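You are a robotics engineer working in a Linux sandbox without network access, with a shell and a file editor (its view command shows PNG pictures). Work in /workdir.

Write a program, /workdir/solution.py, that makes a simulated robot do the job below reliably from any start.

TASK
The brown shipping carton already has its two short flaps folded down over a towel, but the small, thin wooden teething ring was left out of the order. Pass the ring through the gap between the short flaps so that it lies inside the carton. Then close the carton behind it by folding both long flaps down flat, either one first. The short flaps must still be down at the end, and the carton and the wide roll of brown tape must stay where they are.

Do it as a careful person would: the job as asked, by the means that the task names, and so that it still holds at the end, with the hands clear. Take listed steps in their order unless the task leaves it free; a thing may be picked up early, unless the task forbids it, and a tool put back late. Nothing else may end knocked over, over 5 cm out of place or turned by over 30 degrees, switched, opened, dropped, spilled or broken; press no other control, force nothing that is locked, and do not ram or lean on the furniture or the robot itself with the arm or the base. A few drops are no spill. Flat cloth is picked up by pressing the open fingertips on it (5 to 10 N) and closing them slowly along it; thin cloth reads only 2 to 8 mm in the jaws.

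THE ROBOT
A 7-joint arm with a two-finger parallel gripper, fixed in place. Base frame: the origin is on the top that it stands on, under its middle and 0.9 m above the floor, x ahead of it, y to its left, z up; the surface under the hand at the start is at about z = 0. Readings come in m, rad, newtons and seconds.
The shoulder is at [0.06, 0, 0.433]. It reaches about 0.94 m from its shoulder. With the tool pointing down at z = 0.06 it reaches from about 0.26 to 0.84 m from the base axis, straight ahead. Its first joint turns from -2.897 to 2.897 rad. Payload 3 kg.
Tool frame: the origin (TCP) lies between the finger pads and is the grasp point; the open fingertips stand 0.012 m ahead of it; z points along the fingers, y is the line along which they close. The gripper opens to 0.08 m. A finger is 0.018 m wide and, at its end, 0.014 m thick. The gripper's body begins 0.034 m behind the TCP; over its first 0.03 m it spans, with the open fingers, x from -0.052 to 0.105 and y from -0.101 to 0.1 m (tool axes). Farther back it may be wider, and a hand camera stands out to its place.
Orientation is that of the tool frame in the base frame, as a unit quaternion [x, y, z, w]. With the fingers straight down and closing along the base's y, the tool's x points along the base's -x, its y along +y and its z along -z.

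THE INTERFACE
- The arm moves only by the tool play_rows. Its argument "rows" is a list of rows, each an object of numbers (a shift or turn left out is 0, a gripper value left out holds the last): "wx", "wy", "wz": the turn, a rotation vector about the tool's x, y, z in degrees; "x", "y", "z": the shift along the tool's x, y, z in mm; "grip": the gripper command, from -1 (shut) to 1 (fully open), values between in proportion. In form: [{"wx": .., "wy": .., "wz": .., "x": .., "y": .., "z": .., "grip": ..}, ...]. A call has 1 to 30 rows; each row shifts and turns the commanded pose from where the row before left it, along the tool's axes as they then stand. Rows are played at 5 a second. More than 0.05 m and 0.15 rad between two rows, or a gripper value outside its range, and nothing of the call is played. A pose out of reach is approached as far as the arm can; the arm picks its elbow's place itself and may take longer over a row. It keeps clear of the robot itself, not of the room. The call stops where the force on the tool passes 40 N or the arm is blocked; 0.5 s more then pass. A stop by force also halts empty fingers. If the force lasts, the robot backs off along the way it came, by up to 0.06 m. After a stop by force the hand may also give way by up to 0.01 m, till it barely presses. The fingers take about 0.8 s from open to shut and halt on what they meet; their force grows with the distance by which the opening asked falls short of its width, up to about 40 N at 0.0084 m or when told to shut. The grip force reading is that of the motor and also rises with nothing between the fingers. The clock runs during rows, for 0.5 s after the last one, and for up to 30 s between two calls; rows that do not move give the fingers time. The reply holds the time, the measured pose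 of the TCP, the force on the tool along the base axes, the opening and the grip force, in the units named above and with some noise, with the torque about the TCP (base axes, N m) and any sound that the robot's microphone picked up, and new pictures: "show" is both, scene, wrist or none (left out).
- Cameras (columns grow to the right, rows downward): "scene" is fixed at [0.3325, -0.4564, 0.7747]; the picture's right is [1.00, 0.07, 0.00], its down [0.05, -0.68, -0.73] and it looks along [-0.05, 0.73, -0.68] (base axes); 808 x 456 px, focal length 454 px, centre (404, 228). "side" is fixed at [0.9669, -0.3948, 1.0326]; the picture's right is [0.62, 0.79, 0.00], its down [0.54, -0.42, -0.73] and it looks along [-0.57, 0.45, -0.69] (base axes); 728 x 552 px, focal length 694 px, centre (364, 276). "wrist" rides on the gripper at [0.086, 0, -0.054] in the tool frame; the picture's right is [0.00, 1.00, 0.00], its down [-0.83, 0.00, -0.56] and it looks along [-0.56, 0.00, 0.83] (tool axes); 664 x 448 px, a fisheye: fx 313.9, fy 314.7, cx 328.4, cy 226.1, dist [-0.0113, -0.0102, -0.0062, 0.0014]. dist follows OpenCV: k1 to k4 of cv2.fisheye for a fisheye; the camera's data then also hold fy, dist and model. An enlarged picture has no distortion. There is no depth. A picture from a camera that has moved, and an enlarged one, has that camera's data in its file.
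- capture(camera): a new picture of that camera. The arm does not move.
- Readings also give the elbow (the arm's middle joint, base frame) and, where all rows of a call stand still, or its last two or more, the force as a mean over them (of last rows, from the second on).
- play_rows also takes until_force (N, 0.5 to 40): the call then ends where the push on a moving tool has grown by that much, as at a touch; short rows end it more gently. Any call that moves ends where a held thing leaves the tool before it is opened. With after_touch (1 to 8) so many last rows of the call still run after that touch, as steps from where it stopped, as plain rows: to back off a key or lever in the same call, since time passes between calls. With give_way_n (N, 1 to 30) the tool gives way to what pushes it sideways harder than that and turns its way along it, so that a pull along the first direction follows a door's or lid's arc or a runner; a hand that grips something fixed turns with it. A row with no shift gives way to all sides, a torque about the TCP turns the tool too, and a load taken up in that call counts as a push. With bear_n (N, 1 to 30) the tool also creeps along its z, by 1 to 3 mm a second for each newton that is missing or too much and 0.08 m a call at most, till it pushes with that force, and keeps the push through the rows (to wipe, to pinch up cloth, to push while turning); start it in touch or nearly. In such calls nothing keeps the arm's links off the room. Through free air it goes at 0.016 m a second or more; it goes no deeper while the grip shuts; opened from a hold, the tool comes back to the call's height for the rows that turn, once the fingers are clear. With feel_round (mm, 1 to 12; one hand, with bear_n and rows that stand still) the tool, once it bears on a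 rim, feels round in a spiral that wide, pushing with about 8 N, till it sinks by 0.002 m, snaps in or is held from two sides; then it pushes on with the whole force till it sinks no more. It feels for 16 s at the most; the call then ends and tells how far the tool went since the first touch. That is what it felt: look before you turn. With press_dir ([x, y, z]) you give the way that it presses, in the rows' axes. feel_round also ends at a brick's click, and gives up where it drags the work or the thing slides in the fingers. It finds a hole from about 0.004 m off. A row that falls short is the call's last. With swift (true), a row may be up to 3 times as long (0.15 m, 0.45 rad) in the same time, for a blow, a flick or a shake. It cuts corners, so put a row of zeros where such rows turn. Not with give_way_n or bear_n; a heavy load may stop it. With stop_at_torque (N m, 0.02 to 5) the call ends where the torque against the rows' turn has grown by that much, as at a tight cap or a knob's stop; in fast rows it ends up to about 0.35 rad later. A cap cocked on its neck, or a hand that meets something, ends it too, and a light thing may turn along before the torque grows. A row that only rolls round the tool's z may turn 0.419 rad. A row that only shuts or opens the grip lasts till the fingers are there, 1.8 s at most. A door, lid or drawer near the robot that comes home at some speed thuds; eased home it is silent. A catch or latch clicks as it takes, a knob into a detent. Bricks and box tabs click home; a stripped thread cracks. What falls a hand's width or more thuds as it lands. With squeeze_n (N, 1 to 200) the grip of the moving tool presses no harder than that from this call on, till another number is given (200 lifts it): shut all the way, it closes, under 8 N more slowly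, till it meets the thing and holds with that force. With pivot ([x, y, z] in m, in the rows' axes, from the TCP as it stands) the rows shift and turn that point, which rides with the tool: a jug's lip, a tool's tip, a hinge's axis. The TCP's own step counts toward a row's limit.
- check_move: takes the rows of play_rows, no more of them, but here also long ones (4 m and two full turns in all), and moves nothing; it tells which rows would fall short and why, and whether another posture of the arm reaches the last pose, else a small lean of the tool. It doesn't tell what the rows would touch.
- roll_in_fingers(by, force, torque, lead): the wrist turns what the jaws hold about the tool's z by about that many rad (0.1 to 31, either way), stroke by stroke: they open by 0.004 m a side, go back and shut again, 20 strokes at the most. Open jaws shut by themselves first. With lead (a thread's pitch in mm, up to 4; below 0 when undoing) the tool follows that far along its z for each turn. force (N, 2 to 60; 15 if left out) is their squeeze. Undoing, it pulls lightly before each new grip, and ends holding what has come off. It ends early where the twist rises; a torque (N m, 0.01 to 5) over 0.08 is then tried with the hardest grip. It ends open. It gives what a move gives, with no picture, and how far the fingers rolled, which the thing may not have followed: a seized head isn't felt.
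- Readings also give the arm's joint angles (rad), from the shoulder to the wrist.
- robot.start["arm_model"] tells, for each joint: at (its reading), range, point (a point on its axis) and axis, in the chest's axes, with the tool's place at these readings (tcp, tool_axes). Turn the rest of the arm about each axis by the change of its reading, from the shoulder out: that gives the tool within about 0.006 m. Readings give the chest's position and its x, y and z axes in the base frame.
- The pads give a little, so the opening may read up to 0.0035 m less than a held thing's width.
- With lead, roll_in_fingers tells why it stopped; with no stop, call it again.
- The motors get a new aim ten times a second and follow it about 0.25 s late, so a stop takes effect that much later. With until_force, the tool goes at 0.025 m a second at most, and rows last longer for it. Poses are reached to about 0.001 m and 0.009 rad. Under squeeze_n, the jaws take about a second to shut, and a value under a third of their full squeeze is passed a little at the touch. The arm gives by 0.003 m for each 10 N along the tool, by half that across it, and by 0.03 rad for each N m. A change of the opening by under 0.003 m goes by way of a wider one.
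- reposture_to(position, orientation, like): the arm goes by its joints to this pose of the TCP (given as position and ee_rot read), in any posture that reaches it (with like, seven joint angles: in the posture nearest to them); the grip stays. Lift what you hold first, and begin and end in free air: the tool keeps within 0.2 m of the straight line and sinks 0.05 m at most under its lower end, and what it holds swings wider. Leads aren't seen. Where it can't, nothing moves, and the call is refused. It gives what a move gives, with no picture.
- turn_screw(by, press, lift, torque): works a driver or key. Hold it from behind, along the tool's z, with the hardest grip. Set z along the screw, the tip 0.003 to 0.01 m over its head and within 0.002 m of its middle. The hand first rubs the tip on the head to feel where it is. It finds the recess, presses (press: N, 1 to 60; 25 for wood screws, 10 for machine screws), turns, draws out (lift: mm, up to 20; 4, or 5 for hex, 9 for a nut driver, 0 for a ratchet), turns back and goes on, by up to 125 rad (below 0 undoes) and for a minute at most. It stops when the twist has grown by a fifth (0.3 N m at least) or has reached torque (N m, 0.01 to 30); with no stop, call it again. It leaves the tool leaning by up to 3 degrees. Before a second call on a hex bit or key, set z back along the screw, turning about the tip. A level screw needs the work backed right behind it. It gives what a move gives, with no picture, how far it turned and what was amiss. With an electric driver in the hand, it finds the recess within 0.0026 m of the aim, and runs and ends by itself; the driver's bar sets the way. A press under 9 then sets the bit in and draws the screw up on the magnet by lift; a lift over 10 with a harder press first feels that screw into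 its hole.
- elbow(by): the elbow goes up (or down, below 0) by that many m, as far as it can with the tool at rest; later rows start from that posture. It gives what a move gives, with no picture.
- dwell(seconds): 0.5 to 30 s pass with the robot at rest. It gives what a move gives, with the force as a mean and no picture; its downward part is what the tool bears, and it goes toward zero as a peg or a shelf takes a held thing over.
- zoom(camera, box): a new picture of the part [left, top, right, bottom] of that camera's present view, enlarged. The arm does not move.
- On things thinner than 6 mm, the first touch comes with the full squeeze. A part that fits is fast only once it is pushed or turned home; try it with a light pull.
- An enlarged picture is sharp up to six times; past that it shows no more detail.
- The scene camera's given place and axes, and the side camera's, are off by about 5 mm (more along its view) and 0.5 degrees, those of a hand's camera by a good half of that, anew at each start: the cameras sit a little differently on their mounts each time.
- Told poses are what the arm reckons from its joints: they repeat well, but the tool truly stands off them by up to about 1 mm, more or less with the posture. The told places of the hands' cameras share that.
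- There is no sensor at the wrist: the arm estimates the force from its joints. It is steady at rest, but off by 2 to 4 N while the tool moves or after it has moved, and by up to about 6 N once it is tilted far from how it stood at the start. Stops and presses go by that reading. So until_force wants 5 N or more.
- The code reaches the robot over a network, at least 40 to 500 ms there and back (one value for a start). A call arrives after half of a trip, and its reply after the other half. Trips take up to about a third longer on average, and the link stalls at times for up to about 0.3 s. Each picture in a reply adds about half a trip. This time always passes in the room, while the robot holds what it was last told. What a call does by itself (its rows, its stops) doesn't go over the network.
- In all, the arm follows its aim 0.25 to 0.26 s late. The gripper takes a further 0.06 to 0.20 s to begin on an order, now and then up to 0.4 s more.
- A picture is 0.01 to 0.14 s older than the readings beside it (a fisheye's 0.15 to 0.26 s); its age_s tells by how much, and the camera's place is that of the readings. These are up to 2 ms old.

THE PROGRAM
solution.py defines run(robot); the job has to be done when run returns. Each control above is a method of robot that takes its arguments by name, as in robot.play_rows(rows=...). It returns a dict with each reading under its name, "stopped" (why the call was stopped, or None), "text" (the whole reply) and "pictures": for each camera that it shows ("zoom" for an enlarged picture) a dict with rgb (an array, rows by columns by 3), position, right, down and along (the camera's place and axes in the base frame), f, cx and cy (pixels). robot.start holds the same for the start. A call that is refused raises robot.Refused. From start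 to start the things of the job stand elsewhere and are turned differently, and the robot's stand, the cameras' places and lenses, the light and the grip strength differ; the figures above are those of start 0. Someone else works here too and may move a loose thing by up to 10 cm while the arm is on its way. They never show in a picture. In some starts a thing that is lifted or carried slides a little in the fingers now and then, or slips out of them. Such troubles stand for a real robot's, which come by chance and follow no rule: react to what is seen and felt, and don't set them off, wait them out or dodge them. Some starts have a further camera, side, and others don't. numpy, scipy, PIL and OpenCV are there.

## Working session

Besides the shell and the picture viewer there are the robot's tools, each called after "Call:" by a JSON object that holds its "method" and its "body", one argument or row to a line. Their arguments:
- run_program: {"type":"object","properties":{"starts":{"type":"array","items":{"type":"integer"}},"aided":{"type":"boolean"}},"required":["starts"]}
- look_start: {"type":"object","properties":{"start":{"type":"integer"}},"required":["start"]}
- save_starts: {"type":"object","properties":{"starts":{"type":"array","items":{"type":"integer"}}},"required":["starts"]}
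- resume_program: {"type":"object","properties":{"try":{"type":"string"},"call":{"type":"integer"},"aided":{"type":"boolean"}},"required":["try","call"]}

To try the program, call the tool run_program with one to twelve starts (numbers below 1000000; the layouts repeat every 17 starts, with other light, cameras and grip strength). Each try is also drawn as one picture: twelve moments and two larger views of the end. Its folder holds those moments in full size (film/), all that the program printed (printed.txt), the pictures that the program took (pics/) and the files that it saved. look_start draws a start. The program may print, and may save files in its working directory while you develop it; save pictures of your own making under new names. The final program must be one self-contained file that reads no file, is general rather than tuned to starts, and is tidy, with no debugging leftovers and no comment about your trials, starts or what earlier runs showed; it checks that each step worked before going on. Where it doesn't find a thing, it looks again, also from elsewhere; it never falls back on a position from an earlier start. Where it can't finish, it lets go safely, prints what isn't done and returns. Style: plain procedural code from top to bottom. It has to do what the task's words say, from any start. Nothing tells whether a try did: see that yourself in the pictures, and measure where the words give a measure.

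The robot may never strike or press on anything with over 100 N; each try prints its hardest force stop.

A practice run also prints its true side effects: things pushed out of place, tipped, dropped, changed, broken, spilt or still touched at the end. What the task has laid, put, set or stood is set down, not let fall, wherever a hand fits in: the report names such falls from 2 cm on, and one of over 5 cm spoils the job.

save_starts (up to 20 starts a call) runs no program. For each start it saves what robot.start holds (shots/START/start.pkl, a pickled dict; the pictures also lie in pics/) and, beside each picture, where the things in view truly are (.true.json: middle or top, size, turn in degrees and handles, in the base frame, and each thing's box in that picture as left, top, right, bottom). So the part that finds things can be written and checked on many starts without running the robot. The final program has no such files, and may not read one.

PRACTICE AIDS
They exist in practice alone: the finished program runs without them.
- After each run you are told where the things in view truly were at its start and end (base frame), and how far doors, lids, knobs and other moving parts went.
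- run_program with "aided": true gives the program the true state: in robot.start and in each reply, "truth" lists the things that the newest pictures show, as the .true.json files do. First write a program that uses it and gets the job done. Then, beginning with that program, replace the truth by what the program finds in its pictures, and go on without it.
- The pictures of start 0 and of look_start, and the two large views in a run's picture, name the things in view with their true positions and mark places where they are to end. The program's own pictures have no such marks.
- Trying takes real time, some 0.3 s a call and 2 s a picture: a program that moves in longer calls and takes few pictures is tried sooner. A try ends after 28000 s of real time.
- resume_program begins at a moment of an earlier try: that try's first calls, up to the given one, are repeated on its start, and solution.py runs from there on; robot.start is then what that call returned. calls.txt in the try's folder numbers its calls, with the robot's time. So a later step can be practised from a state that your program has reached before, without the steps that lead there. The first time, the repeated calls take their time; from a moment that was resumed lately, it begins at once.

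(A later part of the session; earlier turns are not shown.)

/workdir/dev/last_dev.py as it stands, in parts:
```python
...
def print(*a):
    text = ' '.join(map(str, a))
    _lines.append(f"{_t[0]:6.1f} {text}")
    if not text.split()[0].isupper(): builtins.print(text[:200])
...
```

Call:
{"method": "run_program", "body": {
  "starts": [104729,230011,345679,417203,502817,611953,700321,812347,903571,987653,55501,77713]
}}

```text
start 104729: the program ran to its end; ended at 104 s after 57 calls; force stops 0; side effects: none; picture: runs/012_start104729/film.png
truly, at the start (base frame, m): wooden teething ring middle [0.479, 0.011, 0.005], turned -31.0 degrees; shipping carton middle [0.352, 0.352, 0.057], turned -135.0 degrees; shipping carton front long flap middle [0.278, 0.426, 0.159], turned to 104.0 degrees (shut 0.0, open 165.0); shipping carton back long flap middle [0.424, 0.281, 0.16], turned to 100.0 degrees (shut 0.0, open 165.0); shipping carton second short flap middle [0.29, 0.29, 0.112], turned to -0.0 degrees (shut 0.0, open 165.0); shipping carton first short flap middle [0.415, 0.415, 0.112], turned to -0.0 degrees (shut 0.0, open 165.0); folded hand towel middle [0.352, 0.352, 0.033], turned -135.0 degrees
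truly, at the end (base frame, m): wooden teething ring middle [0.316, 0.354, 0.065], turned 15.0 degrees; shipping carton middle [0.352, 0.352, 0.057], turned -135.0 degrees; shipping carton front long flap middle [0.318, 0.386, 0.115], turned to -0.0 degrees (shut 0.0, open 165.0); shipping carton back long flap middle [0.386, 0.318, 0.115], turned to -0.0 degrees (shut 0.0, open 165.0); shipping carton second short flap middle [0.29, 0.29, 0.112], turned to -0.0 degrees (shut 0.0, open 165.0); shipping carton first short flap middle [0.415, 0.415, 0.112], turned to -0.0 degrees (shut 0.0, open 165.0); folded hand towel middle [0.352, 0.352, 0.033], turned -135.0 degrees
truly, parts that move: shipping carton front long flap turns from 0 (shut) to 165 (open) degrees: 104 at the start, -0 to 104 on the way, -0 at the end; shipping carton back long flap turns from 0 (shut) to 165 (open) degrees: 100 at the start, -0 to 100 on the way, -0 at the end; shipping carton second short flap turns from 0 (shut) to 165 (open) degrees: -0 at the start, -0 to -0 on the way, -0 at the end; shipping carton first short flap turns from 0 (shut) to 165 (open) degrees: -0 at the start, -0 to -0 on the way, -0 at the end
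Done: the ring is in the carton and both long flaps are down.

start 230011: the program ran to its end; ended at 99 s after 59 calls; force stops 0; side effects: none; picture: runs/012_start230011/film.png
truly, at the start (base frame, m): wooden teething ring middle [0.629, 0.291, 0.005], turned 132.0 degrees; shipping carton middle [0.579, 0.509, 0.057], turned -135.0 degrees; shipping carton front long flap middle [0.505, 0.582, 0.159], turned to 104.0 degrees (shut 0.0, open 165.0); shipping carton back long flap middle [0.651, 0.437, 0.16], turned to 100.0 degrees (shut 0.0, open 165.0); shipping carton second short flap middle [0.517, 0.446, 0.112], turned to -0.0 degrees (shut 0.0, open 165.0)
truly, at the end (base frame, m): wooden teething ring middle [0.577, 0.542, 0.065], turned 114.0 degrees; shipping carton middle [0.579, 0.509, 0.057], turned -135.0 degrees; shipping carton front long flap middle [0.545, 0.543, 0.115], turned to -0.0 degrees (shut 0.0, open 165.0); shipping carton back long flap middle [0.613, 0.474, 0.115], turned to -0.0 degrees (shut 0.0, open 165.0); shipping carton second short flap middle [0.517, 0.446, 0.112], turned to -0.0 degrees (shut 0.0, open 165.0); shipping carton first short flap middle [0.641, 0.571, 0.112], turned to -0.0 degrees (shut 0.0, open 165.0); folded hand towel middle [0.579, 0.509, 0.033], turned -135.0 degrees
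truly, parts that move: shipping carton front long flap turns from 0 (shut) to 165 (open) degrees: 104 at the start, -0 to 104 on the way, -0 at the end; shipping carton back long flap turns from 0 (shut) to 165 (open) degrees: 100 at the start, -0 to 100 on the way, -0 at the end; shipping carton second short flap turns from 0 (shut) to 165 (open) degrees: -0 at the start, -0 to -0 on the way, -0 at the end; shipping carton first short flap turns from 0 (shut) to 165 (open) degrees: -0 at the start, -0 to -0 on the way, -0 at the end
Done: the ring is in the carton and both long flaps are down.

start 345679: the program ran to its end; ended at 117 s after 59 calls; force stops 0; side effects: none; picture: runs/012_start345679/film.png
truly, at the start (base frame, m): wooden teething ring middle [0.629, 0.291, 0.005], turned 132.0 degrees; shipping carton middle [0.579, 0.509, 0.057], turned -135.0 degrees; shipping carton front long flap middle [0.505, 0.582, 0.159], turned to 104.0 degrees (shut 0.0, open 165.0); shipping carton back long flap middle [0.651, 0.437, 0.16], turned to 100.0 degrees (shut 0.0, open 165.0)
truly, at the end (base frame, m): wooden teething ring middle [0.576, 0.544, 0.065], turned 130.0 degrees; shipping carton middle [0.579, 0.509, 0.057], turned -135.0 degrees; shipping carton front long flap middle [0.545, 0.543, 0.115], turned to -0.0 degrees (shut 0.0, open 165.0); shipping carton back long flap middle [0.613, 0.475, 0.115], turned to -0.0 degrees (shut 0.0, open 165.0); shipping carton second short flap middle [0.517, 0.446, 0.112], turned to -0.0 degrees (shut 0.0, open 165.0); shipping carton first short flap middle [0.642, 0.571, 0.112], turned to -0.0 degrees (shut 0.0, open 165.0); folded hand towel middle [0.579, 0.509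, 0.033], turned -135.0 degrees
truly, parts that move: shipping carton front long flap turns from 0 (shut) to 165 (open) degrees: 104 at the start, -0 to 104.1 on the way, -0 at the end; shipping carton back long flap turns from 0 (shut) to 165 (open) degrees: 100 at the start, -0 to 100 on the way, -0 at the end; shipping carton second short flap turns from 0 (shut) to 165 (open) degrees: -0 at the start, -0 to -0 on the way, -0 at the end; shipping carton first short flap turns from 0 (shut) to 165 (open) degrees: -0 at the start, -0 to -0 on the way, -0 at the end
Done: the ring is in the carton and both long flaps are down.

start 417203: the program ran to its end; ended at 125 s after 59 calls; force stops 0; side effects: none; picture: runs/012_start417203/film.png
truly, at the start (base frame, m): wooden teething ring middle [0.692, 0.038, 0.005], turned 83.0 degrees; shipping carton middle [0.499, 0.429, 0.057], turned -135.0 degrees; shipping carton front long flap middle [0.425, 0.502, 0.159], turned to 104.0 degrees (shut 0.0, open 165.0); shipping carton back long flap middle [0.571, 0.357, 0.16], turned to 100.0 degrees (shut 0.0, open 165.0); shipping carton second short flap middle [0.437, 0.366, 0.112], turned to -0.0 degrees (shut 0.0, open 165.0)
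truly, at the end (base frame, m): wooden teething ring middle [0.463, 0.432, 0.065], turned 128.0 degrees; shipping carton middle [0.499, 0.429, 0.057], turned -135.0 degrees; shipping carton front long flap middle [0.465, 0.463, 0.115], turned to -0.0 degrees (shut 0.0, open 165.0); shipping carton back long flap middle [0.533, 0.394, 0.115], turned to -0.0 degrees (shut 0.0, open 165.0); shipping carton second short flap middle [0.437, 0.366, 0.112], turned to -0.0 degrees (shut 0.0, open 165.0); shipping carton first short flap middle [0.562, 0.491, 0.112], turned to -0.0 degrees (shut 0.0, open 165.0); folded hand towel middle [0.499, 0.429, 0.033], turned -135.0 degrees
truly, parts that move: shipping carton front long flap turns from 0 (shut) to 165 (open) degrees: 104 at the start, -0 to 104.1 on the way, -0 at the end; shipping carton back long flap turns from 0 (shut) to 165 (open) degrees: 100 at the start, -0 to 100 on the way, -0 at the end; shipping carton second short flap turns from 0 (shut) to 165 (open) degrees: -0 at the start, -0 to -0 on the way, -0 at the end; shipping carton first short flap turns from 0 (shut) to 165 (open) degrees: -0 at the start, -0 to -0 on the way, -0 at the end
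Done: the ring is in the carton and both long flaps are down.

start 502817: the program ran to its end; ended at 103 s after 57 calls; force stops 0; side effects: none; picture: runs/012_start502817/film.png
truly, at the start (base frame, m): wooden teething ring middle [0.626, 0.168, 0.005], turned -155.0 degrees; shipping carton middle [0.471, 0.542, 0.057], turned -135.0 degrees; shipping carton front long flap middle [0.397, 0.616, 0.159], turned to 104.0 degrees (shut 0.0, open 165.0); shipping carton back long flap middle [0.543, 0.47, 0.16], turned to 100.0 degrees (shut 0.0, open 165.0)
truly, at the end (base frame, m): wooden teething ring middle [0.435, 0.545, 0.065], turned -125.0 degrees; shipping carton middle [0.471, 0.542, 0.057], turned -135.0 degrees; shipping carton front long flap middle [0.437, 0.576, 0.115], turned to -0.0 degrees (shut 0.0, open 165.0); shipping carton back long flap middle [0.505, 0.508, 0.115], turned to -0.0 degrees (shut 0.0, open 165.0); shipping carton second short flap middle [0.408, 0.479, 0.112], turned to -0.0 degrees (shut 0.0, open 165.0); shipping carton first short flap middle [0.533, 0.604, 0.112], turned to -0.0 degrees (shut 0.0, open 165.0); folded hand towel middle [0.471, 0.542, 0.033], turned -135.0 degrees
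truly, parts that move: shipping carton front long flap turns from 0 (shut) to 165 (open) degrees: 104 at the start, -0 to 104 on the way, -0 at the end; shipping carton back long flap turns from 0 (shut) to 165 (open) degrees: 100 at the start, -0 to 100 on the way, -0 at the end; shipping carton second short flap turns from 0 (shut) to 165 (open) degrees: -0 at the start, -0 to -0 on the way, -0 at the end; shipping carton first short flap turns from 0 (shut) to 165 (open) degrees: -0 at the start, -0 to -0 on the way, -0 at the end
Done: the ring is in the carton and both long flaps are down.

start 611953: the program ran to its end; ended at 103 s after 57 calls; force stops 0; side effects: none; picture: runs/012_start611953/film.png
truly, at the start (base frame, m): wooden teething ring middle [0.45, 0.132, 0.005], turned 119.0 degrees; shipping carton middle [0.438, 0.34, 0.057], turned -135.0 degrees; shipping carton front long flap middle [0.364, 0.414, 0.159], turned to 104.0 degrees (shut 0.0, open 165.0); shipping carton back long flap middle [0.509, 0.269, 0.16], turned to 100.0 degrees (shut 0.0, open 165.0); shipping carton second short flap middle [0.375, 0.278, 0.112], turned to -0.0 degrees (shut 0.0, open 165.0); parcel tape roll middle [0.699, 0.149, 0.024], turned -135.0 degrees
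truly, at the end (base frame, m): wooden teething ring middle [0.437, 0.373, 0.065], turned 104.0 degrees; shipping carton middle [0.438, 0.34, 0.057], turned -135.0 degrees; shipping carton front long flap middle [0.403, 0.374, 0.115], turned to -0.0 degrees (shut 0.0, open 165.0); shipping carton back long flap middle [0.472, 0.306, 0.115], turned to -0.0 degrees (shut 0.0, open 165.0); shipping carton second short flap middle [0.375, 0.278, 0.112], turned to -0.0 degrees (shut 0.0, open 165.0); shipping carton first short flap middle [0.5, 0.403, 0.112], turned to -0.0 degrees (shut 0.0, open 165.0); folded hand towel middle [0.438, 0.34, 0.033], turned -135.0 degrees
truly, parts that move: shipping carton front long flap turns from 0 (shut) to 165 (open) degrees: 104 at the start, -0 to 104 on the way, -0 at the end; shipping carton back long flap turns from 0 (shut) to 165 (open) degrees: 100 at the start, -0 to 100 on the way, -0 at the end; shipping carton second short flap turns from 0 (shut) to 165 (open) degrees: -0 at the start, -0 to -0 on the way, -0 at the end; shipping carton first short flap turns from 0 (shut) to 165 (open) degrees: -0 at the start, -0 to -0 on the way, -0 at the end
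Done: the ring is in the carton and both long flaps are down.

start 700321: the program ran to its end; ended at 103 s after 57 calls; force stops 0; side effects: none; picture: runs/012_start700321/film.png
truly, at the start (base frame, m): wooden teething ring middle [0.692, 0.038, 0.005], turned 83.0 degrees; shipping carton middle [0.499, 0.429, 0.057], turned -135.0 degrees; shipping carton front long flap middle [0.425, 0.502, 0.159], turned to 104.0 degrees (shut 0.0, open 165.0); shipping carton back long flap middle [0.571, 0.357, 0.16], turned to 100.0 degrees (shut 0.0, open 165.0); shipping carton second short flap middle [0.437, 0.366, 0.112], turned to -0.0 degrees (shut 0.0, open 165.0); shipping carton first short flap middle [0.562, 0.491, 0.112], turned to -0.0 degrees (shut 0.0, open 165.0); folded hand towel middle [0.499, 0.429, 0.033], turned -135.0 degrees
truly, at the end (base frame, m): wooden teething ring middle [0.462, 0.43, 0.065], turned 130.0 degrees; shipping carton middle [0.499, 0.429, 0.057], turned -135.0 degrees; shipping carton front long flap middle [0.465, 0.463, 0.115], turned to -0.0 degrees (shut 0.0, open 165.0); shipping carton back long flap middle [0.533, 0.394, 0.115], turned to -0.0 degrees (shut 0.0, open 165.0); shipping carton second short flap middle [0.437, 0.366, 0.112], turned to -0.0 degrees (shut 0.0, open 165.0); shipping carton first short flap middle [0.562, 0.491, 0.112], turned to -0.0 degrees (shut 0.0, open 165.0); folded hand towel middle [0.499, 0.429, 0.033], turned -135.0 degrees
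truly, parts that move: shipping carton front long flap turns from 0 (shut) to 165 (open) degrees: 104 at the start, -0 to 104 on the way, -0 at the end; shipping carton back long flap turns from 0 (shut) to 165 (open) degrees: 100 at the start, -0 to 100 on the way, -0 at the end; shipping carton second short flap turns from 0 (shut) to 165 (open) degrees: -0 at the start, -0 to -0 on the way, -0 at the end; shipping carton first short flap turns from 0 (shut) to 165 (open) degrees: -0 at the start, -0 to -0 on the way, -0 at the end
Done: the ring is in the carton and both long flaps are down.

start 812347: the program ran to its end; ended at 105 s after 57 calls; force stops 0; side effects: none; picture: runs/012_start812347/film.png
truly, at the start (base frame, m): wooden teething ring middle [0.257, 0.296, 0.005], turned -110.0 degrees; shipping carton middle [0.239, 0.522, 0.057], turned -135.0 degrees; shipping carton front long flap middle [0.165, 0.596, 0.159], turned to 104.0 degrees (shut 0.0, open 165.0); shipping carton back long flap middle [0.311, 0.45, 0.16], turned to 100.0 degrees (shut 0.0, open 165.0); shipping carton second short flap middle [0.176, 0.459, 0.112], turned to -0.0 degrees (shut 0.0, open 165.0); shipping carton first short flap middle [0.301, 0.584, 0.112], turned to -0.0 degrees (shut 0.0, open 165.0); folded hand towel middle [0.239, 0.522, 0.033], turned -135.0 degrees
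truly, at the end (base frame, m): wooden teething ring middle [0.203, 0.524, 0.065], turned -66.0 degrees; shipping carton middle [0.239, 0.522, 0.057], turned -135.0 degrees; shipping carton front long flap middle [0.205, 0.556, 0.115], turned to -0.0 degrees (shut 0.0, open 165.0); shipping carton back long flap middle [0.273, 0.488, 0.115], turned to -0.0 degrees (shut 0.0, open 165.0); shipping carton second short flap middle [0.176, 0.459, 0.112], turned to -0.0 degrees (shut 0.0, open 165.0); shipping carton first short flap middle [0.301, 0.584, 0.112], turned to -0.0 degrees (shut 0.0, open 165.0); folded hand towel middle [0.239, 0.522, 0.033], turned -135.0 degrees
truly, parts that move: shipping carton front long flap turns from 0 (shut) to 165 (open) degrees: 104 at the start, -0 to 104 on the way, -0 at the end; shipping carton back long flap turns from 0 (shut) to 165 (open) degrees: 100 at the start, -0 to 100 on the way, -0 at the end; shipping carton second short flap turns from 0 (shut) to 165 (open) degrees: -0 at the start, -0 to -0 on the way, -0 at the end; shipping carton first short flap turns from 0 (shut) to 165 (open) degrees: -0 at the start, -0 to -0 on the way, -0 at the end
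Done: the ring is in the carton and both long flaps are down.

start 903571: the program ran to its end; ended at 130 s after 57 calls; force stops 0; side effects: none; picture: runs/012_start903571/film.png
truly, at the start (base frame, m): wooden teething ring middle [0.45, 0.132, 0.005], turned 119.0 degrees; shipping carton middle [0.438, 0.34, 0.057], turned -135.0 degrees; shipping carton front long flap middle [0.364, 0.414, 0.159], turned to 104.0 degrees (shut 0.0, open 165.0); shipping carton back long flap middle [0.509, 0.269, 0.16], turned to 100.0 degrees (shut 0.0, open 165.0)
truly, at the end (base frame, m): wooden teething ring middle [0.437, 0.375, 0.065], turned 103.0 degrees; shipping carton middle [0.438, 0.34, 0.057], turned -135.0 degrees; shipping carton front long flap middle [0.403, 0.374, 0.115], turned to -0.0 degrees (shut 0.0, open 165.0); shipping carton back long flap middle [0.472, 0.306, 0.115], turned to -0.0 degrees (shut 0.0, open 165.0); shipping carton second short flap middle [0.375, 0.278, 0.112], turned to -0.0 degrees (shut 0.0, open 165.0); shipping carton first short flap middle [0.5, 0.403, 0.112], turned to -0.0 degrees (shut 0.0, open 165.0); folded hand towel middle [0.438, 0.34, 0.033], turned -135.0 degrees
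truly, parts that move: shipping carton front long flap turns from 0 (shut) to 165 (open) degrees: 104 at the start, -0 to 104.1 on the way, -0 at the end; shipping carton back long flap turns from 0 (shut) to 165 (open) degrees: 100 at the start, -0 to 100 on the way, -0 at the end; shipping carton second short flap turns from 0 (shut) to 165 (open) degrees: -0 at the start, -0 to -0 on the way, -0 at the end; shipping carton first short flap turns from 0 (shut) to 165 (open) degrees: -0 at the start, -0 to -0 on the way, -0 at the end
Done: the ring is in the carton and both long flaps are down.

start 987653: the program ran to its end; ended at 113 s after 57 calls; force stops 0; side effects: none; picture: runs/012_start987653/film.png
truly, at the start (base frame, m): wooden teething ring middle [0.45, 0.132, 0.005], turned 119.0 degrees; shipping carton middle [0.438, 0.34, 0.057], turned -135.0 degrees; shipping carton front long flap middle [0.364, 0.414, 0.159], turned to 104.0 degrees (shut 0.0, open 165.0); shipping carton back long flap middle [0.509, 0.269, 0.16], turned to 100.0 degrees (shut 0.0, open 165.0); shipping carton second short flap middle [0.375, 0.278, 0.112], turned to -0.0 degrees (shut 0.0, open 165.0); parcel tape roll middle [0.699, 0.149, 0.024], turned -135.0 degrees
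truly, at the end (base frame, m): wooden teething ring middle [0.436, 0.376, 0.065], turned 106.0 degrees; shipping carton middle [0.438, 0.34, 0.057], turned -135.0 degrees; shipping carton front long flap middle [0.403, 0.374, 0.115], turned to -0.0 degrees (shut 0.0, open 165.0); shipping carton back long flap middle [0.472, 0.306, 0.115], turned to -0.0 degrees (shut 0.0, open 165.0); shipping carton second short flap middle [0.375, 0.278, 0.112], turned to -0.0 degrees (shut 0.0, open 165.0); shipping carton first short flap middle [0.5, 0.403, 0.112], turned to -0.0 degrees (shut 0.0, open 165.0); folded hand towel middle [0.438, 0.34, 0.033], turned -135.0 degrees
truly, parts that move: shipping carton front long flap turns from 0 (shut) to 165 (open) degrees: 104 at the start, -0 to 104.1 on the way, -0 at the end; shipping carton back long flap turns from 0 (shut) to 165 (open) degrees: 100 at the start, -0 to 100 on the way, -0 at the end; shipping carton second short flap turns from 0 (shut) to 165 (open) degrees: -0 at the start, -0 to -0 on the way, -0 at the end; shipping carton first short flap turns from 0 (shut) to 165 (open) degrees: -0 at the start, -0 to -0 on the way, -0 at the end
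Done: the ring is in the carton and both long flaps are down.

start 55501: the program ran to its end; ended at 104 s after 57 calls; force stops 0; side effects: none; picture: runs/012_start55501/film.png
truly, at the start (base frame, m): wooden teething ring middle [0.573, 0.048, 0.005], turned -154.0 degrees; shipping carton middle [0.405, 0.373, 0.057], turned -135.0 degrees; shipping carton front long flap middle [0.331, 0.447, 0.159], turned to 104.0 degrees (shut 0.0, open 165.0); shipping carton back long flap middle [0.477, 0.301, 0.16], turned to 100.0 degrees (shut 0.0, open 165.0); shipping carton second short flap middle [0.343, 0.31, 0.112], turned to -0.0 degrees (shut 0.0, open 165.0)
truly, at the end (base frame, m): wooden teething ring middle [0.403, 0.407, 0.065], turned -114.0 degrees; shipping carton middle [0.405, 0.373, 0.057], turned -135.0 degrees; shipping carton front long flap middle [0.371, 0.407, 0.115], turned to -0.0 degrees (shut 0.0, open 165.0); shipping carton back long flap middle [0.439, 0.339, 0.115], turned to -0.0 degrees (shut 0.0, open 165.0); shipping carton second short flap middle [0.343, 0.31, 0.112], turned to -0.0 degrees (shut 0.0, open 165.0); shipping carton first short flap middle [0.468, 0.435, 0.112], turned to -0.0 degrees (shut 0.0, open 165.0); folded hand towel middle [0.405, 0.373, 0.033], turned -135.0 degrees
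truly, parts that move: shipping carton front long flap turns from 0 (shut) to 165 (open) degrees: 104 at the start, -0 to 104 on the way, -0 at the end; shipping carton back long flap turns from 0 (shut) to 165 (open) degrees: 100 at the start, -0 to 100 on the way, -0 at the end; shipping carton second short flap turns from 0 (shut) to 165 (open) degrees: -0 at the start, -0 to -0 on the way, -0 at the end; shipping carton first short flap turns from 0 (shut) to 165 (open) degrees: -0 at the start, -0 to -0 on the way, -0 at the end
Done: the ring is in the carton and both long flaps are down.

start 77713: the program ran to its end; ended at 102 s after 57 calls; force stops 0; side effects: none; picture: runs/012_start77713/film.png
truly, at the start (base frame, m): wooden teething ring middle [0.692, 0.038, 0.005], turned 83.0 degrees; shipping carton middle [0.499, 0.429, 0.057], turned -135.0 degrees; shipping carton front long flap middle [0.425, 0.502, 0.159], turned to 104.0 degrees (shut 0.0, open 165.0); shipping carton back long flap middle [0.571, 0.357, 0.16], turned to 100.0 degrees (shut 0.0, open 165.0); shipping carton second short flap middle [0.437, 0.366, 0.112], turned to -0.0 degrees (shut 0.0, open 165.0); shipping carton first short flap middle [0.562, 0.491, 0.112], turned to -0.0 degrees (shut 0.0, open 165.0); folded hand towel middle [0.499, 0.429, 0.033], turned -135.0 degrees
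truly, at the end (base frame, m): wooden teething ring middle [0.463, 0.43, 0.065], turned 131.0 degrees; shipping carton middle [0.499, 0.429, 0.057], turned -135.0 degrees; shipping carton front long flap middle [0.465, 0.463, 0.115], turned to -0.0 degrees (shut 0.0, open 165.0); shipping carton back long flap middle [0.533, 0.394, 0.115], turned to -0.0 degrees (shut 0.0, open 165.0); shipping carton second short flap middle [0.437, 0.366, 0.112], turned to -0.0 degrees (shut 0.0, open 165.0); shipping carton first short flap middle [0.562, 0.491, 0.112], turned to -0.0 degrees (shut 0.0, open 165.0); folded hand towel middle [0.499, 0.429, 0.033], turned -135.0 degrees
truly, parts that move: shipping carton front long flap turns from 0 (shut) to 165 (open) degrees: 104 at the start, -0 to 104 on the way, -0 at the end; shipping carton back long flap turns from 0 (shut) to 165 (open) degrees: 100 at the start, -0 to 100 on the way, -0 at the end; shipping carton second short flap turns from 0 (shut) to 165 (open) degrees: -0 at the start, -0 to -0 on the way, -0 at the end; shipping carton first short flap turns from 0 (shut) to 165 (open) degrees: -0 at the start, -0 to -0 on the way, -0 at the end; paper stop slides from -500 (shut) to 500 (open) mm: 0 at the start, 0 to 0 on the way, 0 at the end
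Done: the ring is in the carton and both long flaps are down.
```

View /workdir/runs/012_start611953/film.png

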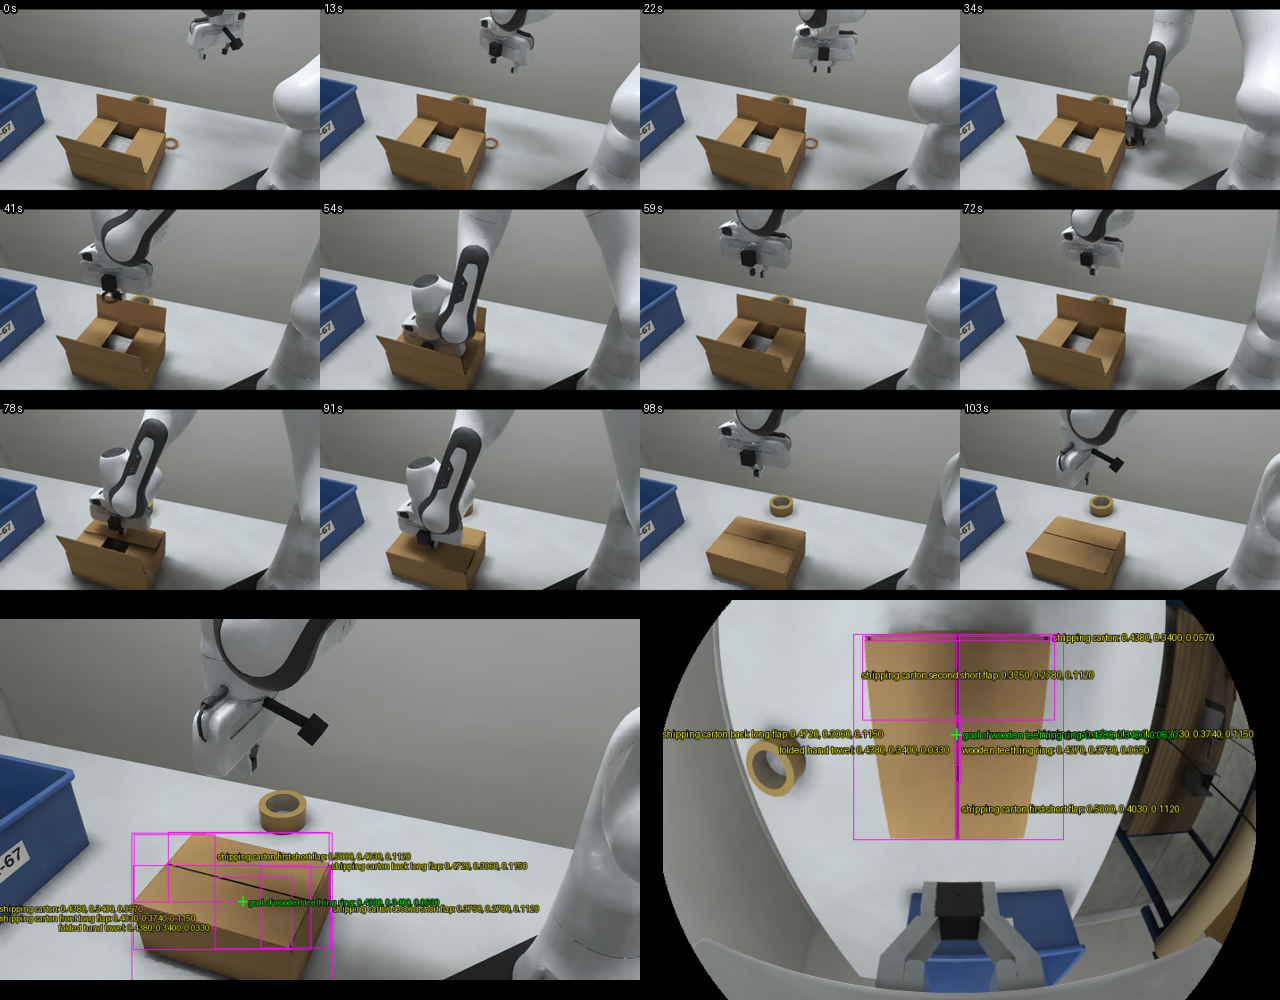

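```bash
python3 -c "
for s in [104729, 230011, 345679, 417203, 502817, 611953, 700321, 812347, 903571, 987653, 55501, 77713]: print(s, s%17, end='; ')
print()
import random
random.seed(5)
out=[]
for l in [0,1,2,3,4,5,6,7,8,9,10,11,12,13,14,15,16]:
    out.append(random.randrange(1000,58000)*17+l)
print(out)
"
```

```text
104729 9; 230011 1; 345679 1; 417203 6; 502817 8; 611953 4; 700321 6; 812347 2; 903571 4; 987653 4; 55501 13; 77713 6; 
[710974, 301581, 843423, 416435, 902925, 786238, 954539, 841320, 743435, 607521, 49310, 953252, 535767, 881514, 294471, 740042, 74782]
```

Call:
{"method": "run_program", "body": {
  "starts": [710974,416435,786238,841320,49310,953252,535767,294471,740042,74782]
}}

```text
start 710974: the program ran to its end; ended at 104 s after 57 calls; force stops 0; side effects: none; picture: runs/013_start710974/film.png
truly, at the start (base frame, m): wooden teething ring middle [0.489, -0.025, 0.005], turned 3.0 degrees; shipping carton middle [0.311, 0.382, 0.057], turned -135.0 degrees; shipping carton front long flap middle [0.237, 0.456, 0.159], turned to 104.0 degrees (shut 0.0, open 165.0); shipping carton back long flap middle [0.383, 0.31, 0.16], turned to 100.0 degrees (shut 0.0, open 165.0); shipping carton second short flap middle [0.249, 0.319, 0.112], turned to -0.0 degrees (shut 0.0, open 165.0); shipping carton first short flap middle [0.374, 0.444, 0.112], turned to -0.0 degrees (shut 0.0, open 165.0); parcel tape roll middle [0.573, 0.191, 0.024], turned -135.0 degrees; folded hand towel middle [0.311, 0.382, 0.033], turned -135.0 degrees
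truly, at the end (base frame, m): wooden teething ring middle [0.276, 0.383, 0.065], turned 50.0 degrees; shipping carton middle [0.311, 0.382, 0.057], turned -135.0 degrees; shipping carton front long flap middle [0.277, 0.416, 0.115], turned to -0.0 degrees (shut 0.0, open 165.0); shipping carton back long flap middle [0.345, 0.348, 0.115], turned to -0.0 degrees (shut 0.0, open 165.0); shipping carton second short flap middle [0.249, 0.319, 0.112], turned to -0.0 degrees (shut 0.0, open 165.0); shipping carton first short flap middle [0.374, 0.444, 0.112], turned to -0.0 degrees (shut 0.0, open 165.0); folded hand towel middle [0.311, 0.382, 0.033], turned -135.0 degrees
truly, parts that move: shipping carton front long flap turns from 0 (shut) to 165 (open) degrees: 104 at the start, -0 to 104 on the way, -0 at the end; shipping carton back long flap turns from 0 (shut) to 165 (open) degrees: 100 at the start, -0 to 100 on the way, -0 at the end; shipping carton second short flap turns from 0 (shut) to 165 (open) degrees: -0 at the start, -0 to -0 on the way, -0 at the end; shipping carton first short flap turns from 0 (shut) to 165 (open) degrees: -0 at the start, -0 to -0 on the way, -0 at the end
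Done: the ring is in the carton and both long flaps are down.

start 416435: the program ran to its end; ended at 103 s after 57 calls; force stops 0; side effects: none; picture: runs/013_start416435/film.png
truly, at the start (base frame, m): wooden teething ring middle [0.48, 0.258, 0.005], turned -130.0 degrees; shipping carton middle [0.466, 0.466, 0.057], turned -135.0 degrees; shipping carton front long flap middle [0.392, 0.54, 0.159], turned to 104.0 degrees (shut 0.0, open 165.0); shipping carton back long flap middle [0.538, 0.394, 0.16], turned to 100.0 degrees (shut 0.0, open 165.0); shipping carton second short flap middle [0.403, 0.404, 0.112], turned to -0.0 degrees (shut 0.0, open 165.0)
truly, at the end (base frame, m): wooden teething ring middle [0.465, 0.499, 0.065], turned -112.0 degrees; shipping carton middle [0.466, 0.466, 0.057], turned -135.0 degrees; shipping carton front long flap middle [0.432, 0.5, 0.115], turned to -0.0 degrees (shut 0.0, open 165.0); shipping carton back long flap middle [0.5, 0.432, 0.115], turned to -0.0 degrees (shut 0.0, open 165.0); shipping carton second short flap middle [0.403, 0.404, 0.112], turned to -0.0 degrees (shut 0.0, open 165.0); shipping carton first short flap middle [0.528, 0.529, 0.112], turned to -0.0 degrees (shut 0.0, open 165.0); folded hand towel middle [0.466, 0.466, 0.033], turned -135.0 degrees
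truly, parts that move: shipping carton front long flap turns from 0 (shut) to 165 (open) degrees: 104 at the start, -0 to 104 on the way, -0 at the end; shipping carton back long flap turns from 0 (shut) to 165 (open) degrees: 100 at the start, -0 to 100 on the way, -0 at the end; shipping carton second short flap turns from 0 (shut) to 165 (open) degrees: -0 at the start, -0 to -0 on the way, -0 at the end; shipping carton first short flap turns from 0 (shut) to 165 (open) degrees: -0 at the start, -0 to -0 on the way, -0 at the end
Done: the ring is in the carton and both long flaps are down.

start 786238: the program ran to its end; ended at 114 s after 57 calls; force stops 0; side effects: none; picture: runs/013_start786238/film.png
truly, at the start (base frame, m): wooden teething ring middle [0.355, -0.028, 0.005], turned 150.0 degrees; shipping carton middle [0.317, 0.247, 0.057], turned -135.0 degrees; shipping carton front long flap middle [0.244, 0.321, 0.159], turned to 104.0 degrees (shut 0.0, open 165.0); shipping carton back long flap middle [0.389, 0.175, 0.16], turned to 100.0 degrees (shut 0.0, open 165.0); shipping carton first short flap middle [0.38, 0.309, 0.112], turned to -0.0 degrees (shut 0.0, open 165.0); shipping carton second short flap middle [0.255, 0.184, 0.112], turned to -0.0 degrees (shut 0.0, open 165.0); folded hand towel middle [0.317, 0.247, 0.033], turned -135.0 degrees
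truly, at the end (base frame, m): wooden teething ring middle [0.316, 0.284, 0.065], turned -3.0 degrees; shipping carton middle [0.318, 0.247, 0.057], turned -135.0 degrees; shipping carton front long flap middle [0.283, 0.281, 0.115], turned to -0.0 degrees (shut 0.0, open 165.0); shipping carton back long flap middle [0.352, 0.213, 0.115], turned to -0.0 degrees (shut 0.0, open 165.0); shipping carton second short flap middle [0.255, 0.184, 0.112], turned to -0.0 degrees (shut 0.0, open 165.0); shipping carton first short flap middle [0.38, 0.309, 0.112], turned to -0.0 degrees (shut 0.0, open 165.0); folded hand towel middle [0.318, 0.247, 0.033], turned -135.0 degrees
truly, parts that move: shipping carton front long flap turns from 0 (shut) to 165 (open) degrees: 104 at the start, -0 to 104 on the way, -0 at the end; shipping carton back long flap turns from 0 (shut) to 165 (open) degrees: 100 at the start, -0 to 100 on the way, -0 at the end; shipping carton first short flap turns from 0 (shut) to 165 (open) degrees: -0 at the start, -0 to -0 on the way, -0 at the end; shipping carton second short flap turns from 0 (shut) to 165 (open) degrees: -0 at the start, -0 to -0 on the way, -0 at the end
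Done: the ring is in the carton and both long flaps are down.

start 841320: the program ran to its end; ended at 105 s after 59 calls; force stops 0; side effects: none; picture: runs/013_start841320/film.png
truly, at the start (base frame, m): wooden teething ring middle [0.549, 0.148, 0.005], turned 137.0 degrees; shipping carton middle [0.484, 0.364, 0.057], turned -135.0 degrees; shipping carton front long flap middle [0.41, 0.438, 0.159], turned to 104.0 degrees (shut 0.0, open 165.0); shipping carton back long flap middle [0.556, 0.293, 0.16], turned to 100.0 degrees (shut 0.0, open 165.0); shipping carton second short flap middle [0.422, 0.302, 0.112], turned to -0.0 degrees (shut 0.0, open 165.0); shipping carton first short flap middle [0.547, 0.427, 0.112], turned to -0.0 degrees (shut 0.0, open 165.0)
truly, at the end (base frame, m): wooden teething ring middle [0.484, 0.4, 0.065], turned 142.0 degrees; shipping carton middle [0.484, 0.364, 0.057], turned -135.0 degrees; shipping carton front long flap middle [0.45, 0.398, 0.115], turned to -0.0 degrees (shut 0.0, open 165.0); shipping carton back long flap middle [0.519, 0.33, 0.115], turned to -0.0 degrees (shut 0.0, open 165.0); shipping carton second short flap middle [0.422, 0.302, 0.112], turned to -0.0 degrees (shut 0.0, open 165.0); shipping carton first short flap middle [0.547, 0.427, 0.112], turned to -0.0 degrees (shut 0.0, open 165.0); folded hand towel middle [0.484, 0.364, 0.033], turned -135.0 degrees
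truly, parts that move: shipping carton front long flap turns from 0 (shut) to 165 (open) degrees: 104 at the start, -0 to 104 on the way, -0 at the end; shipping carton back long flap turns from 0 (shut) to 165 (open) degrees: 100 at the start, -0 to 100 on the way, -0 at the end; shipping carton second short flap turns from 0 (shut) to 165 (open) degrees: -0 at the start, -0 to -0 on the way, -0 at the end; shipping carton first short flap turns from 0 (shut) to 165 (open) degrees: -0 at the start, -0 to -0 on the way, -0 at the end
Done: the ring is in the carton and both long flaps are down.

start 49310: the program ran to its end; ended at 118 s after 57 calls; force stops 0; side effects: none; picture: runs/013_start49310/film.png
truly, at the start (base frame, m): wooden teething ring middle [0.509, 0.311, 0.005], turned 145.0 degrees; shipping carton middle [0.47, 0.541, 0.057], turned -135.0 degrees; shipping carton front long flap middle [0.396, 0.615, 0.159], turned to 104.0 degrees (shut 0.0, open 165.0); shipping carton back long flap middle [0.542, 0.469, 0.16], turned to 100.0 degrees (shut 0.0, open 165.0); shipping carton second short flap middle [0.408, 0.478, 0.112], turned to -0.0 degrees (shut 0.0, open 165.0); shipping carton first short flap middle [0.533, 0.603, 0.112], turned to -0.0 degrees (shut 0.0, open 165.0); folded hand towel middle [0.47, 0.541, 0.033], turned -135.0 degrees
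truly, at the end (base frame, m): wooden teething ring middle [0.467, 0.576, 0.065], turned 146.0 degrees; shipping carton middle [0.47, 0.541, 0.057], turned -135.0 degrees; shipping carton front long flap middle [0.436, 0.575, 0.115], turned to -0.0 degrees (shut 0.0, open 165.0); shipping carton back long flap middle [0.504, 0.507, 0.115], turned to -0.0 degrees (shut 0.0, open 165.0); shipping carton second short flap middle [0.408, 0.479, 0.112], turned to -0.0 degrees (shut 0.0, open 165.0); shipping carton first short flap middle [0.533, 0.603, 0.112], turned to -0.0 degrees (shut 0.0, open 165.0); folded hand towel middle [0.47, 0.541, 0.033], turned -135.0 degrees
truly, parts that move: shipping carton front long flap turns from 0 (shut) to 165 (open) degrees: 104 at the start, -0 to 104.1 on the way, -0 at the end; shipping carton back long flap turns from 0 (shut) to 165 (open) degrees: 100 at the start, -0 to 100 on the way, -0 at the end; shipping carton second short flap turns from 0 (shut) to 165 (open) degrees: -0 at the start, -0 to -0 on the way, -0 at the end; shipping carton first short flap turns from 0 (shut) to 165 (open) degrees: -0 at the start, -0 to -0 on the way, -0 at the end
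Done: the ring is in the carton and both long flaps are down.

start 953252: the program ran to its end; ended at 122 s after 59 calls; force stops 0; side effects: none; picture: runs/013_start953252/film.png
truly, at the start (base frame, m): wooden teething ring middle [0.38, 0.094, 0.005], turned 173.0 degrees; shipping carton middle [0.327, 0.327, 0.057], turned -135.0 degrees; shipping carton front long flap middle [0.253, 0.401, 0.159], turned to 104.0 degrees (shut 0.0, open 165.0); shipping carton back long flap middle [0.399, 0.256, 0.16], turned to 100.0 degrees (shut 0.0, open 165.0); shipping carton second short flap middle [0.265, 0.265, 0.112], turned to -0.0 degrees (shut 0.0, open 165.0); shipping carton first short flap middle [0.39, 0.39, 0.112], turned to -0.0 degrees (shut 0.0, open 165.0); folded hand towel middle [0.327, 0.327, 0.033], turned -135.0 degrees
truly, at the end (base frame, m): wooden teething ring middle [0.292, 0.331, 0.065], turned -157.0 degrees; shipping carton middle [0.327, 0.327, 0.057], turned -135.0 degrees; shipping carton front long flap middle [0.293, 0.362, 0.115], turned to -0.0 degrees (shut 0.0, open 165.0); shipping carton back long flap middle [0.362, 0.293, 0.115], turned to -0.0 degrees (shut 0.0, open 165.0); shipping carton second short flap middle [0.265, 0.265, 0.112], turned to -0.0 degrees (shut 0.0, open 165.0); shipping carton first short flap middle [0.39, 0.39, 0.112], turned to -0.0 degrees (shut 0.0, open 165.0); folded hand towel middle [0.327, 0.328, 0.033], turned -135.0 degrees
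truly, parts that move: shipping carton front long flap turns from 0 (shut) to 165 (open) degrees: 104 at the start, -0 to 104.1 on the way, -0 at the end; shipping carton back long flap turns from 0 (shut) to 165 (open) degrees: 100 at the start, -0 to 100 on the way, -0 at the end; shipping carton second short flap turns from 0 (shut) to 165 (open) degrees: -0 at the start, -0 to -0 on the way, -0 at the end; shipping carton first short flap turns from 0 (shut) to 165 (open) degrees: -0 at the start, -0 to -0 on the way, -0 at the end
Done: the ring is in the carton and both long flaps are down.

start 535767: the program ran to its end; ended at 101 s after 57 calls; force stops 0; side effects: none; picture: runs/013_start535767/film.png
truly, at the start (base frame, m): wooden teething ring middle [0.629, 0.181, 0.005], turned 160.0 degrees; shipping carton middle [0.447, 0.518, 0.057], turned -135.0 degrees; shipping carton front long flap middle [0.373, 0.592, 0.159], turned to 104.0 degrees (shut 0.0, open 165.0); shipping carton back long flap middle [0.518, 0.446, 0.16], turned to 100.0 degrees (shut 0.0, open 165.0); shipping carton second short flap middle [0.384, 0.455, 0.112], turned to -0.0 degrees (shut 0.0, open 165.0)
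truly, at the end (base frame, m): wooden teething ring middle [0.445, 0.552, 0.065], turned -170.0 degrees; shipping carton middle [0.447, 0.518, 0.057], turned -135.0 degrees; shipping carton front long flap middle [0.413, 0.552, 0.115], turned to -0.0 degrees (shut 0.0, open 165.0); shipping carton back long flap middle [0.481, 0.484, 0.115], turned to -0.0 degrees (shut 0.0, open 165.0); shipping carton second short flap middle [0.384, 0.455, 0.112], turned to -0.0 degrees (shut 0.0, open 165.0); shipping carton first short flap middle [0.509, 0.58, 0.112], turned to -0.0 degrees (shut 0.0, open 165.0); folded hand towel middle [0.447, 0.518, 0.033], turned -135.0 degrees
truly, parts that move: shipping carton front long flap turns from 0 (shut) to 165 (open) degrees: 104 at the start, -0 to 104 on the way, -0 at the end; shipping carton back long flap turns from 0 (shut) to 165 (open) degrees: 100 at the start, -0 to 100 on the way, -0 at the end; shipping carton second short flap turns from 0 (shut) to 165 (open) degrees: -0 at the start, -0 to -0 on the way, -0 at the end; shipping carton first short flap turns from 0 (shut) to 165 (open) degrees: -0 at the start, -0 to -0 on the way, -0 at the end
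Done: the ring is in the carton and both long flaps are down.

start 294471: the program ran to its end; ended at 102 s after 57 calls; force stops 0; side effects: none; picture: runs/013_start294471/film.png
truly, at the start (base frame, m): wooden teething ring middle [0.561, 0.254, 0.005], turned -73.0 degrees; shipping carton middle [0.505, 0.506, 0.057], turned -135.0 degrees; shipping carton front long flap middle [0.432, 0.58, 0.159], turned to 104.0 degrees (shut 0.0, open 165.0); shipping carton back long flap middle [0.577, 0.434, 0.16], turned to 100.0 degrees (shut 0.0, open 165.0); shipping carton second short flap middle [0.443, 0.443, 0.112], turned to -0.0 degrees (shut 0.0, open 165.0); paper stop middle [0.138, 0.541, -0.071], slid to 0.0 (shut -0.5, open 0.5)
truly, at the end (base frame, m): wooden teething ring middle [0.504, 0.54, 0.065], turned -60.0 degrees; shipping carton middle [0.506, 0.506, 0.057], turned -135.0 degrees; shipping carton front long flap middle [0.471, 0.54, 0.115], turned to -0.0 degrees (shut 0.0, open 165.0); shipping carton back long flap middle [0.54, 0.472, 0.115], turned to -0.0 degrees (shut 0.0, open 165.0); shipping carton second short flap middle [0.443, 0.443, 0.112], turned to -0.0 degrees (shut 0.0, open 165.0); shipping carton first short flap middle [0.568, 0.568, 0.112], turned to -0.0 degrees (shut 0.0, open 165.0); folded hand towel middle [0.506, 0.506, 0.033], turned -135.0 degrees
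truly, parts that move: shipping carton front long flap turns from 0 (shut) to 165 (open) degrees: 104 at the start, -0 to 104 on the way, -0 at the end; shipping carton back long flap turns from 0 (shut) to 165 (open) degrees: 100 at the start, -0 to 100 on the way, -0 at the end; shipping carton second short flap turns from 0 (shut) to 165 (open) degrees: -0 at the start, -0 to -0 on the way, -0 at the end; paper stop slides from -500 (shut) to 500 (open) mm: 0 at the start, 0 to 0 on the way, 0 at the end; shipping carton first short flap turns from 0 (shut) to 165 (open) degrees: -0 at the start, -0 to -0 on the way, -0 at the end
Done: the ring is in the carton and both long flaps are down.

start 740042: the program ran to its end; ended at 127 s after 57 calls; force stops 0; side effects: none; picture: runs/013_start740042/film.png
truly, at the start (base frame, m): wooden teething ring middle [0.566, 0.086, 0.005], turned 131.0 degrees; shipping carton middle [0.378, 0.471, 0.057], turned -135.0 degrees; shipping carton front long flap middle [0.304, 0.545, 0.159], turned to 104.0 degrees (shut 0.0, open 165.0); shipping carton back long flap middle [0.449, 0.399, 0.16], turned to 100.0 degrees (shut 0.0, open 165.0); shipping carton second short flap middle [0.315, 0.409, 0.112], turned to -0.0 degrees (shut 0.0, open 165.0); shipping carton first short flap middle [0.44, 0.533, 0.112], turned to -0.0 degrees (shut 0.0, open 165.0); folded hand towel middle [0.378, 0.471, 0.033], turned -135.0 degrees
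truly, at the end (base frame, m): wooden teething ring middle [0.341, 0.473, 0.065], turned 166.0 degrees; shipping carton middle [0.378, 0.471, 0.057], turned -135.0 degrees; shipping carton front long flap middle [0.343, 0.505, 0.115], turned to -0.0 degrees (shut 0.0, open 165.0); shipping carton back long flap middle [0.412, 0.437, 0.115], turned to -0.0 degrees (shut 0.0, open 165.0); shipping carton second short flap middle [0.315, 0.409, 0.112], turned to -0.0 degrees (shut 0.0, open 165.0); shipping carton first short flap middle [0.44, 0.534, 0.112], turned to -0.0 degrees (shut 0.0, open 165.0); folded hand towel middle [0.378, 0.471, 0.033], turned -135.0 degrees
truly, parts that move: shipping carton front long flap turns from 0 (shut) to 165 (open) degrees: 104 at the start, -0 to 104.1 on the way, -0 at the end; shipping carton back long flap turns from 0 (shut) to 165 (open) degrees: 100 at the start, -0 to 100 on the way, -0 at the end; shipping carton second short flap turns from 0 (shut) to 165 (open) degrees: -0 at the start, -0 to -0 on the way, -0 at the end; shipping carton first short flap turns from 0 (shut) to 165 (open) degrees: -0 at the start, -0 to -0 on the way, -0 at the end; paper stop slides from -500 (shut) to 500 (open) mm: 0 at the start, 0 to 0 on the way, 0 at the end
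Done: the ring is in the carton and both long flaps are down.

start 74782: the program ran to its end; ended at 109 s after 57 calls; force stops 0; side effects: none; picture: runs/013_start74782/film.png
truly, at the start (base frame, m): wooden teething ring middle [0.651, -0.005, 0.005], turned -44.0 degrees; shipping carton middle [0.478, 0.371, 0.057], turned -135.0 degrees; shipping carton front long flap middle [0.404, 0.444, 0.159], turned to 104.0 degrees (shut 0.0, open 165.0); shipping carton back long flap middle [0.55, 0.299, 0.16], turned to 100.0 degrees (shut 0.0, open 165.0); shipping carton second short flap middle [0.416, 0.308, 0.112], turned to -0.0 degrees (shut 0.0, open 165.0); shipping carton first short flap middle [0.54, 0.433, 0.112], turned to -0.0 degrees (shut 0.0, open 165.0); folded hand towel middle [0.478, 0.371, 0.033], turned -135.0 degrees
truly, at the end (base frame, m): wooden teething ring middle [0.444, 0.372, 0.065], turned 2.0 degrees; shipping carton middle [0.478, 0.371, 0.057], turned -135.0 degrees; shipping carton front long flap middle [0.444, 0.405, 0.115], turned to -0.0 degrees (shut 0.0, open 165.0); shipping carton back long flap middle [0.512, 0.336, 0.115], turned to -0.0 degrees (shut 0.0, open 165.0); shipping carton second short flap middle [0.416, 0.308, 0.112], turned to -0.0 degrees (shut 0.0, open 165.0); shipping carton first short flap middle [0.541, 0.433, 0.112], turned to -0.0 degrees (shut 0.0, open 165.0); folded hand towel middle [0.478, 0.371, 0.033], turned -135.0 degrees
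truly, parts that move: shipping carton front long flap turns from 0 (shut) to 165 (open) degrees: 104 at the start, -0 to 104 on the way, -0 at the end; shipping carton back long flap turns from 0 (shut) to 165 (open) degrees: 100 at the start, -0 to 100 on the way, -0 at the end; shipping carton second short flap turns from 0 (shut) to 165 (open) degrees: -0 at the start, -0 to -0 on the way, -0 at the end; shipping carton first short flap turns from 0 (shut) to 165 (open) degrees: -0 at the start, -0 to -0 on the way, -0 at the end
Done: the ring is in the carton and both long flaps are down.
```

```bash
cd /workdir/runs; ls 013_start710974; head -c 2500 013_start710974/calls.txt; ls 013_start710974/pics | head -30
```

```text
calls.txt
film
film.png
pics
printed.txt
solution.py
1 2.6 s reposture_to
2 3.7 s dwell
3 3.8 s capture
4 7.5 s reposture_to
5 8.6 s dwell
6 8.7 s capture
7 14.5 s reposture_to
8 15.6 s dwell
9 15.6 s capture
10 16.9 s play_rows
11 20.3 s reposture_to
12 21.4 s dwell
13 21.4 s capture
14 24.5 s play_rows
15 24.6 s capture
16 26.5 s play_rows
17 26.6 s capture
18 28.0 s play_rows
19 31.2 s play_rows
20 32.6 s play_rows
21 33.8 s play_rows
22 37.4 s play_rows
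23 40.0 s reposture_to
24 41.1 s dwell
25 41.2 s capture
26 43.8 s play_rows
27 43.9 s capture
28 45.4 s play_rows
29 49.4 s play_rows
30 52.6 s play_rows
31 54.1 s play_rows
32 57.1 s play_rows
33 58.6 s reposture_to
34 59.7 s dwell
35 59.8 s capture
36 62.9 s reposture_to
37 63.9 s dwell
38 64.0 s capture
39 67.9 s play_rows
40 71.2 s reposture_to
41 72.3 s dwell
42 72.4 s capture
43 78.0 s play_rows
44 80.4 s play_rows
45 83.0 s play_rows
46 85.2 s reposture_to
47 86.3 s dwell
48 86.4 s capture
49 92.8 s play_rows
50 95.0 s play_rows
51 97.6 s play_rows
52 98.7 s reposture_to
53 99.7 s dwell
54 99.8 s capture
55 102.8 s reposture_to
56 103.9 s dwell
57 104.0 s capture
000_scene.json
000_scene.png
000_side.json
000_side.png
000_wrist.json
000_wrist.png
003_wrist.json
003_wrist.png
007_wrist.json
007_wrist.png
011_wrist.json
011_wrist.png
016_wrist.json
016_wrist.png
018_wrist.json
018_wrist.png
021_wrist.json
021_wrist.png
031_wrist.json
031_wrist.png
033_wrist.json
033_wrist.png
044_wrist.json
044_wrist.png
048_wrist.json
048_wrist.png
053_wrist.json
053_wrist.png
061_wrist.json
061_wrist.png
```

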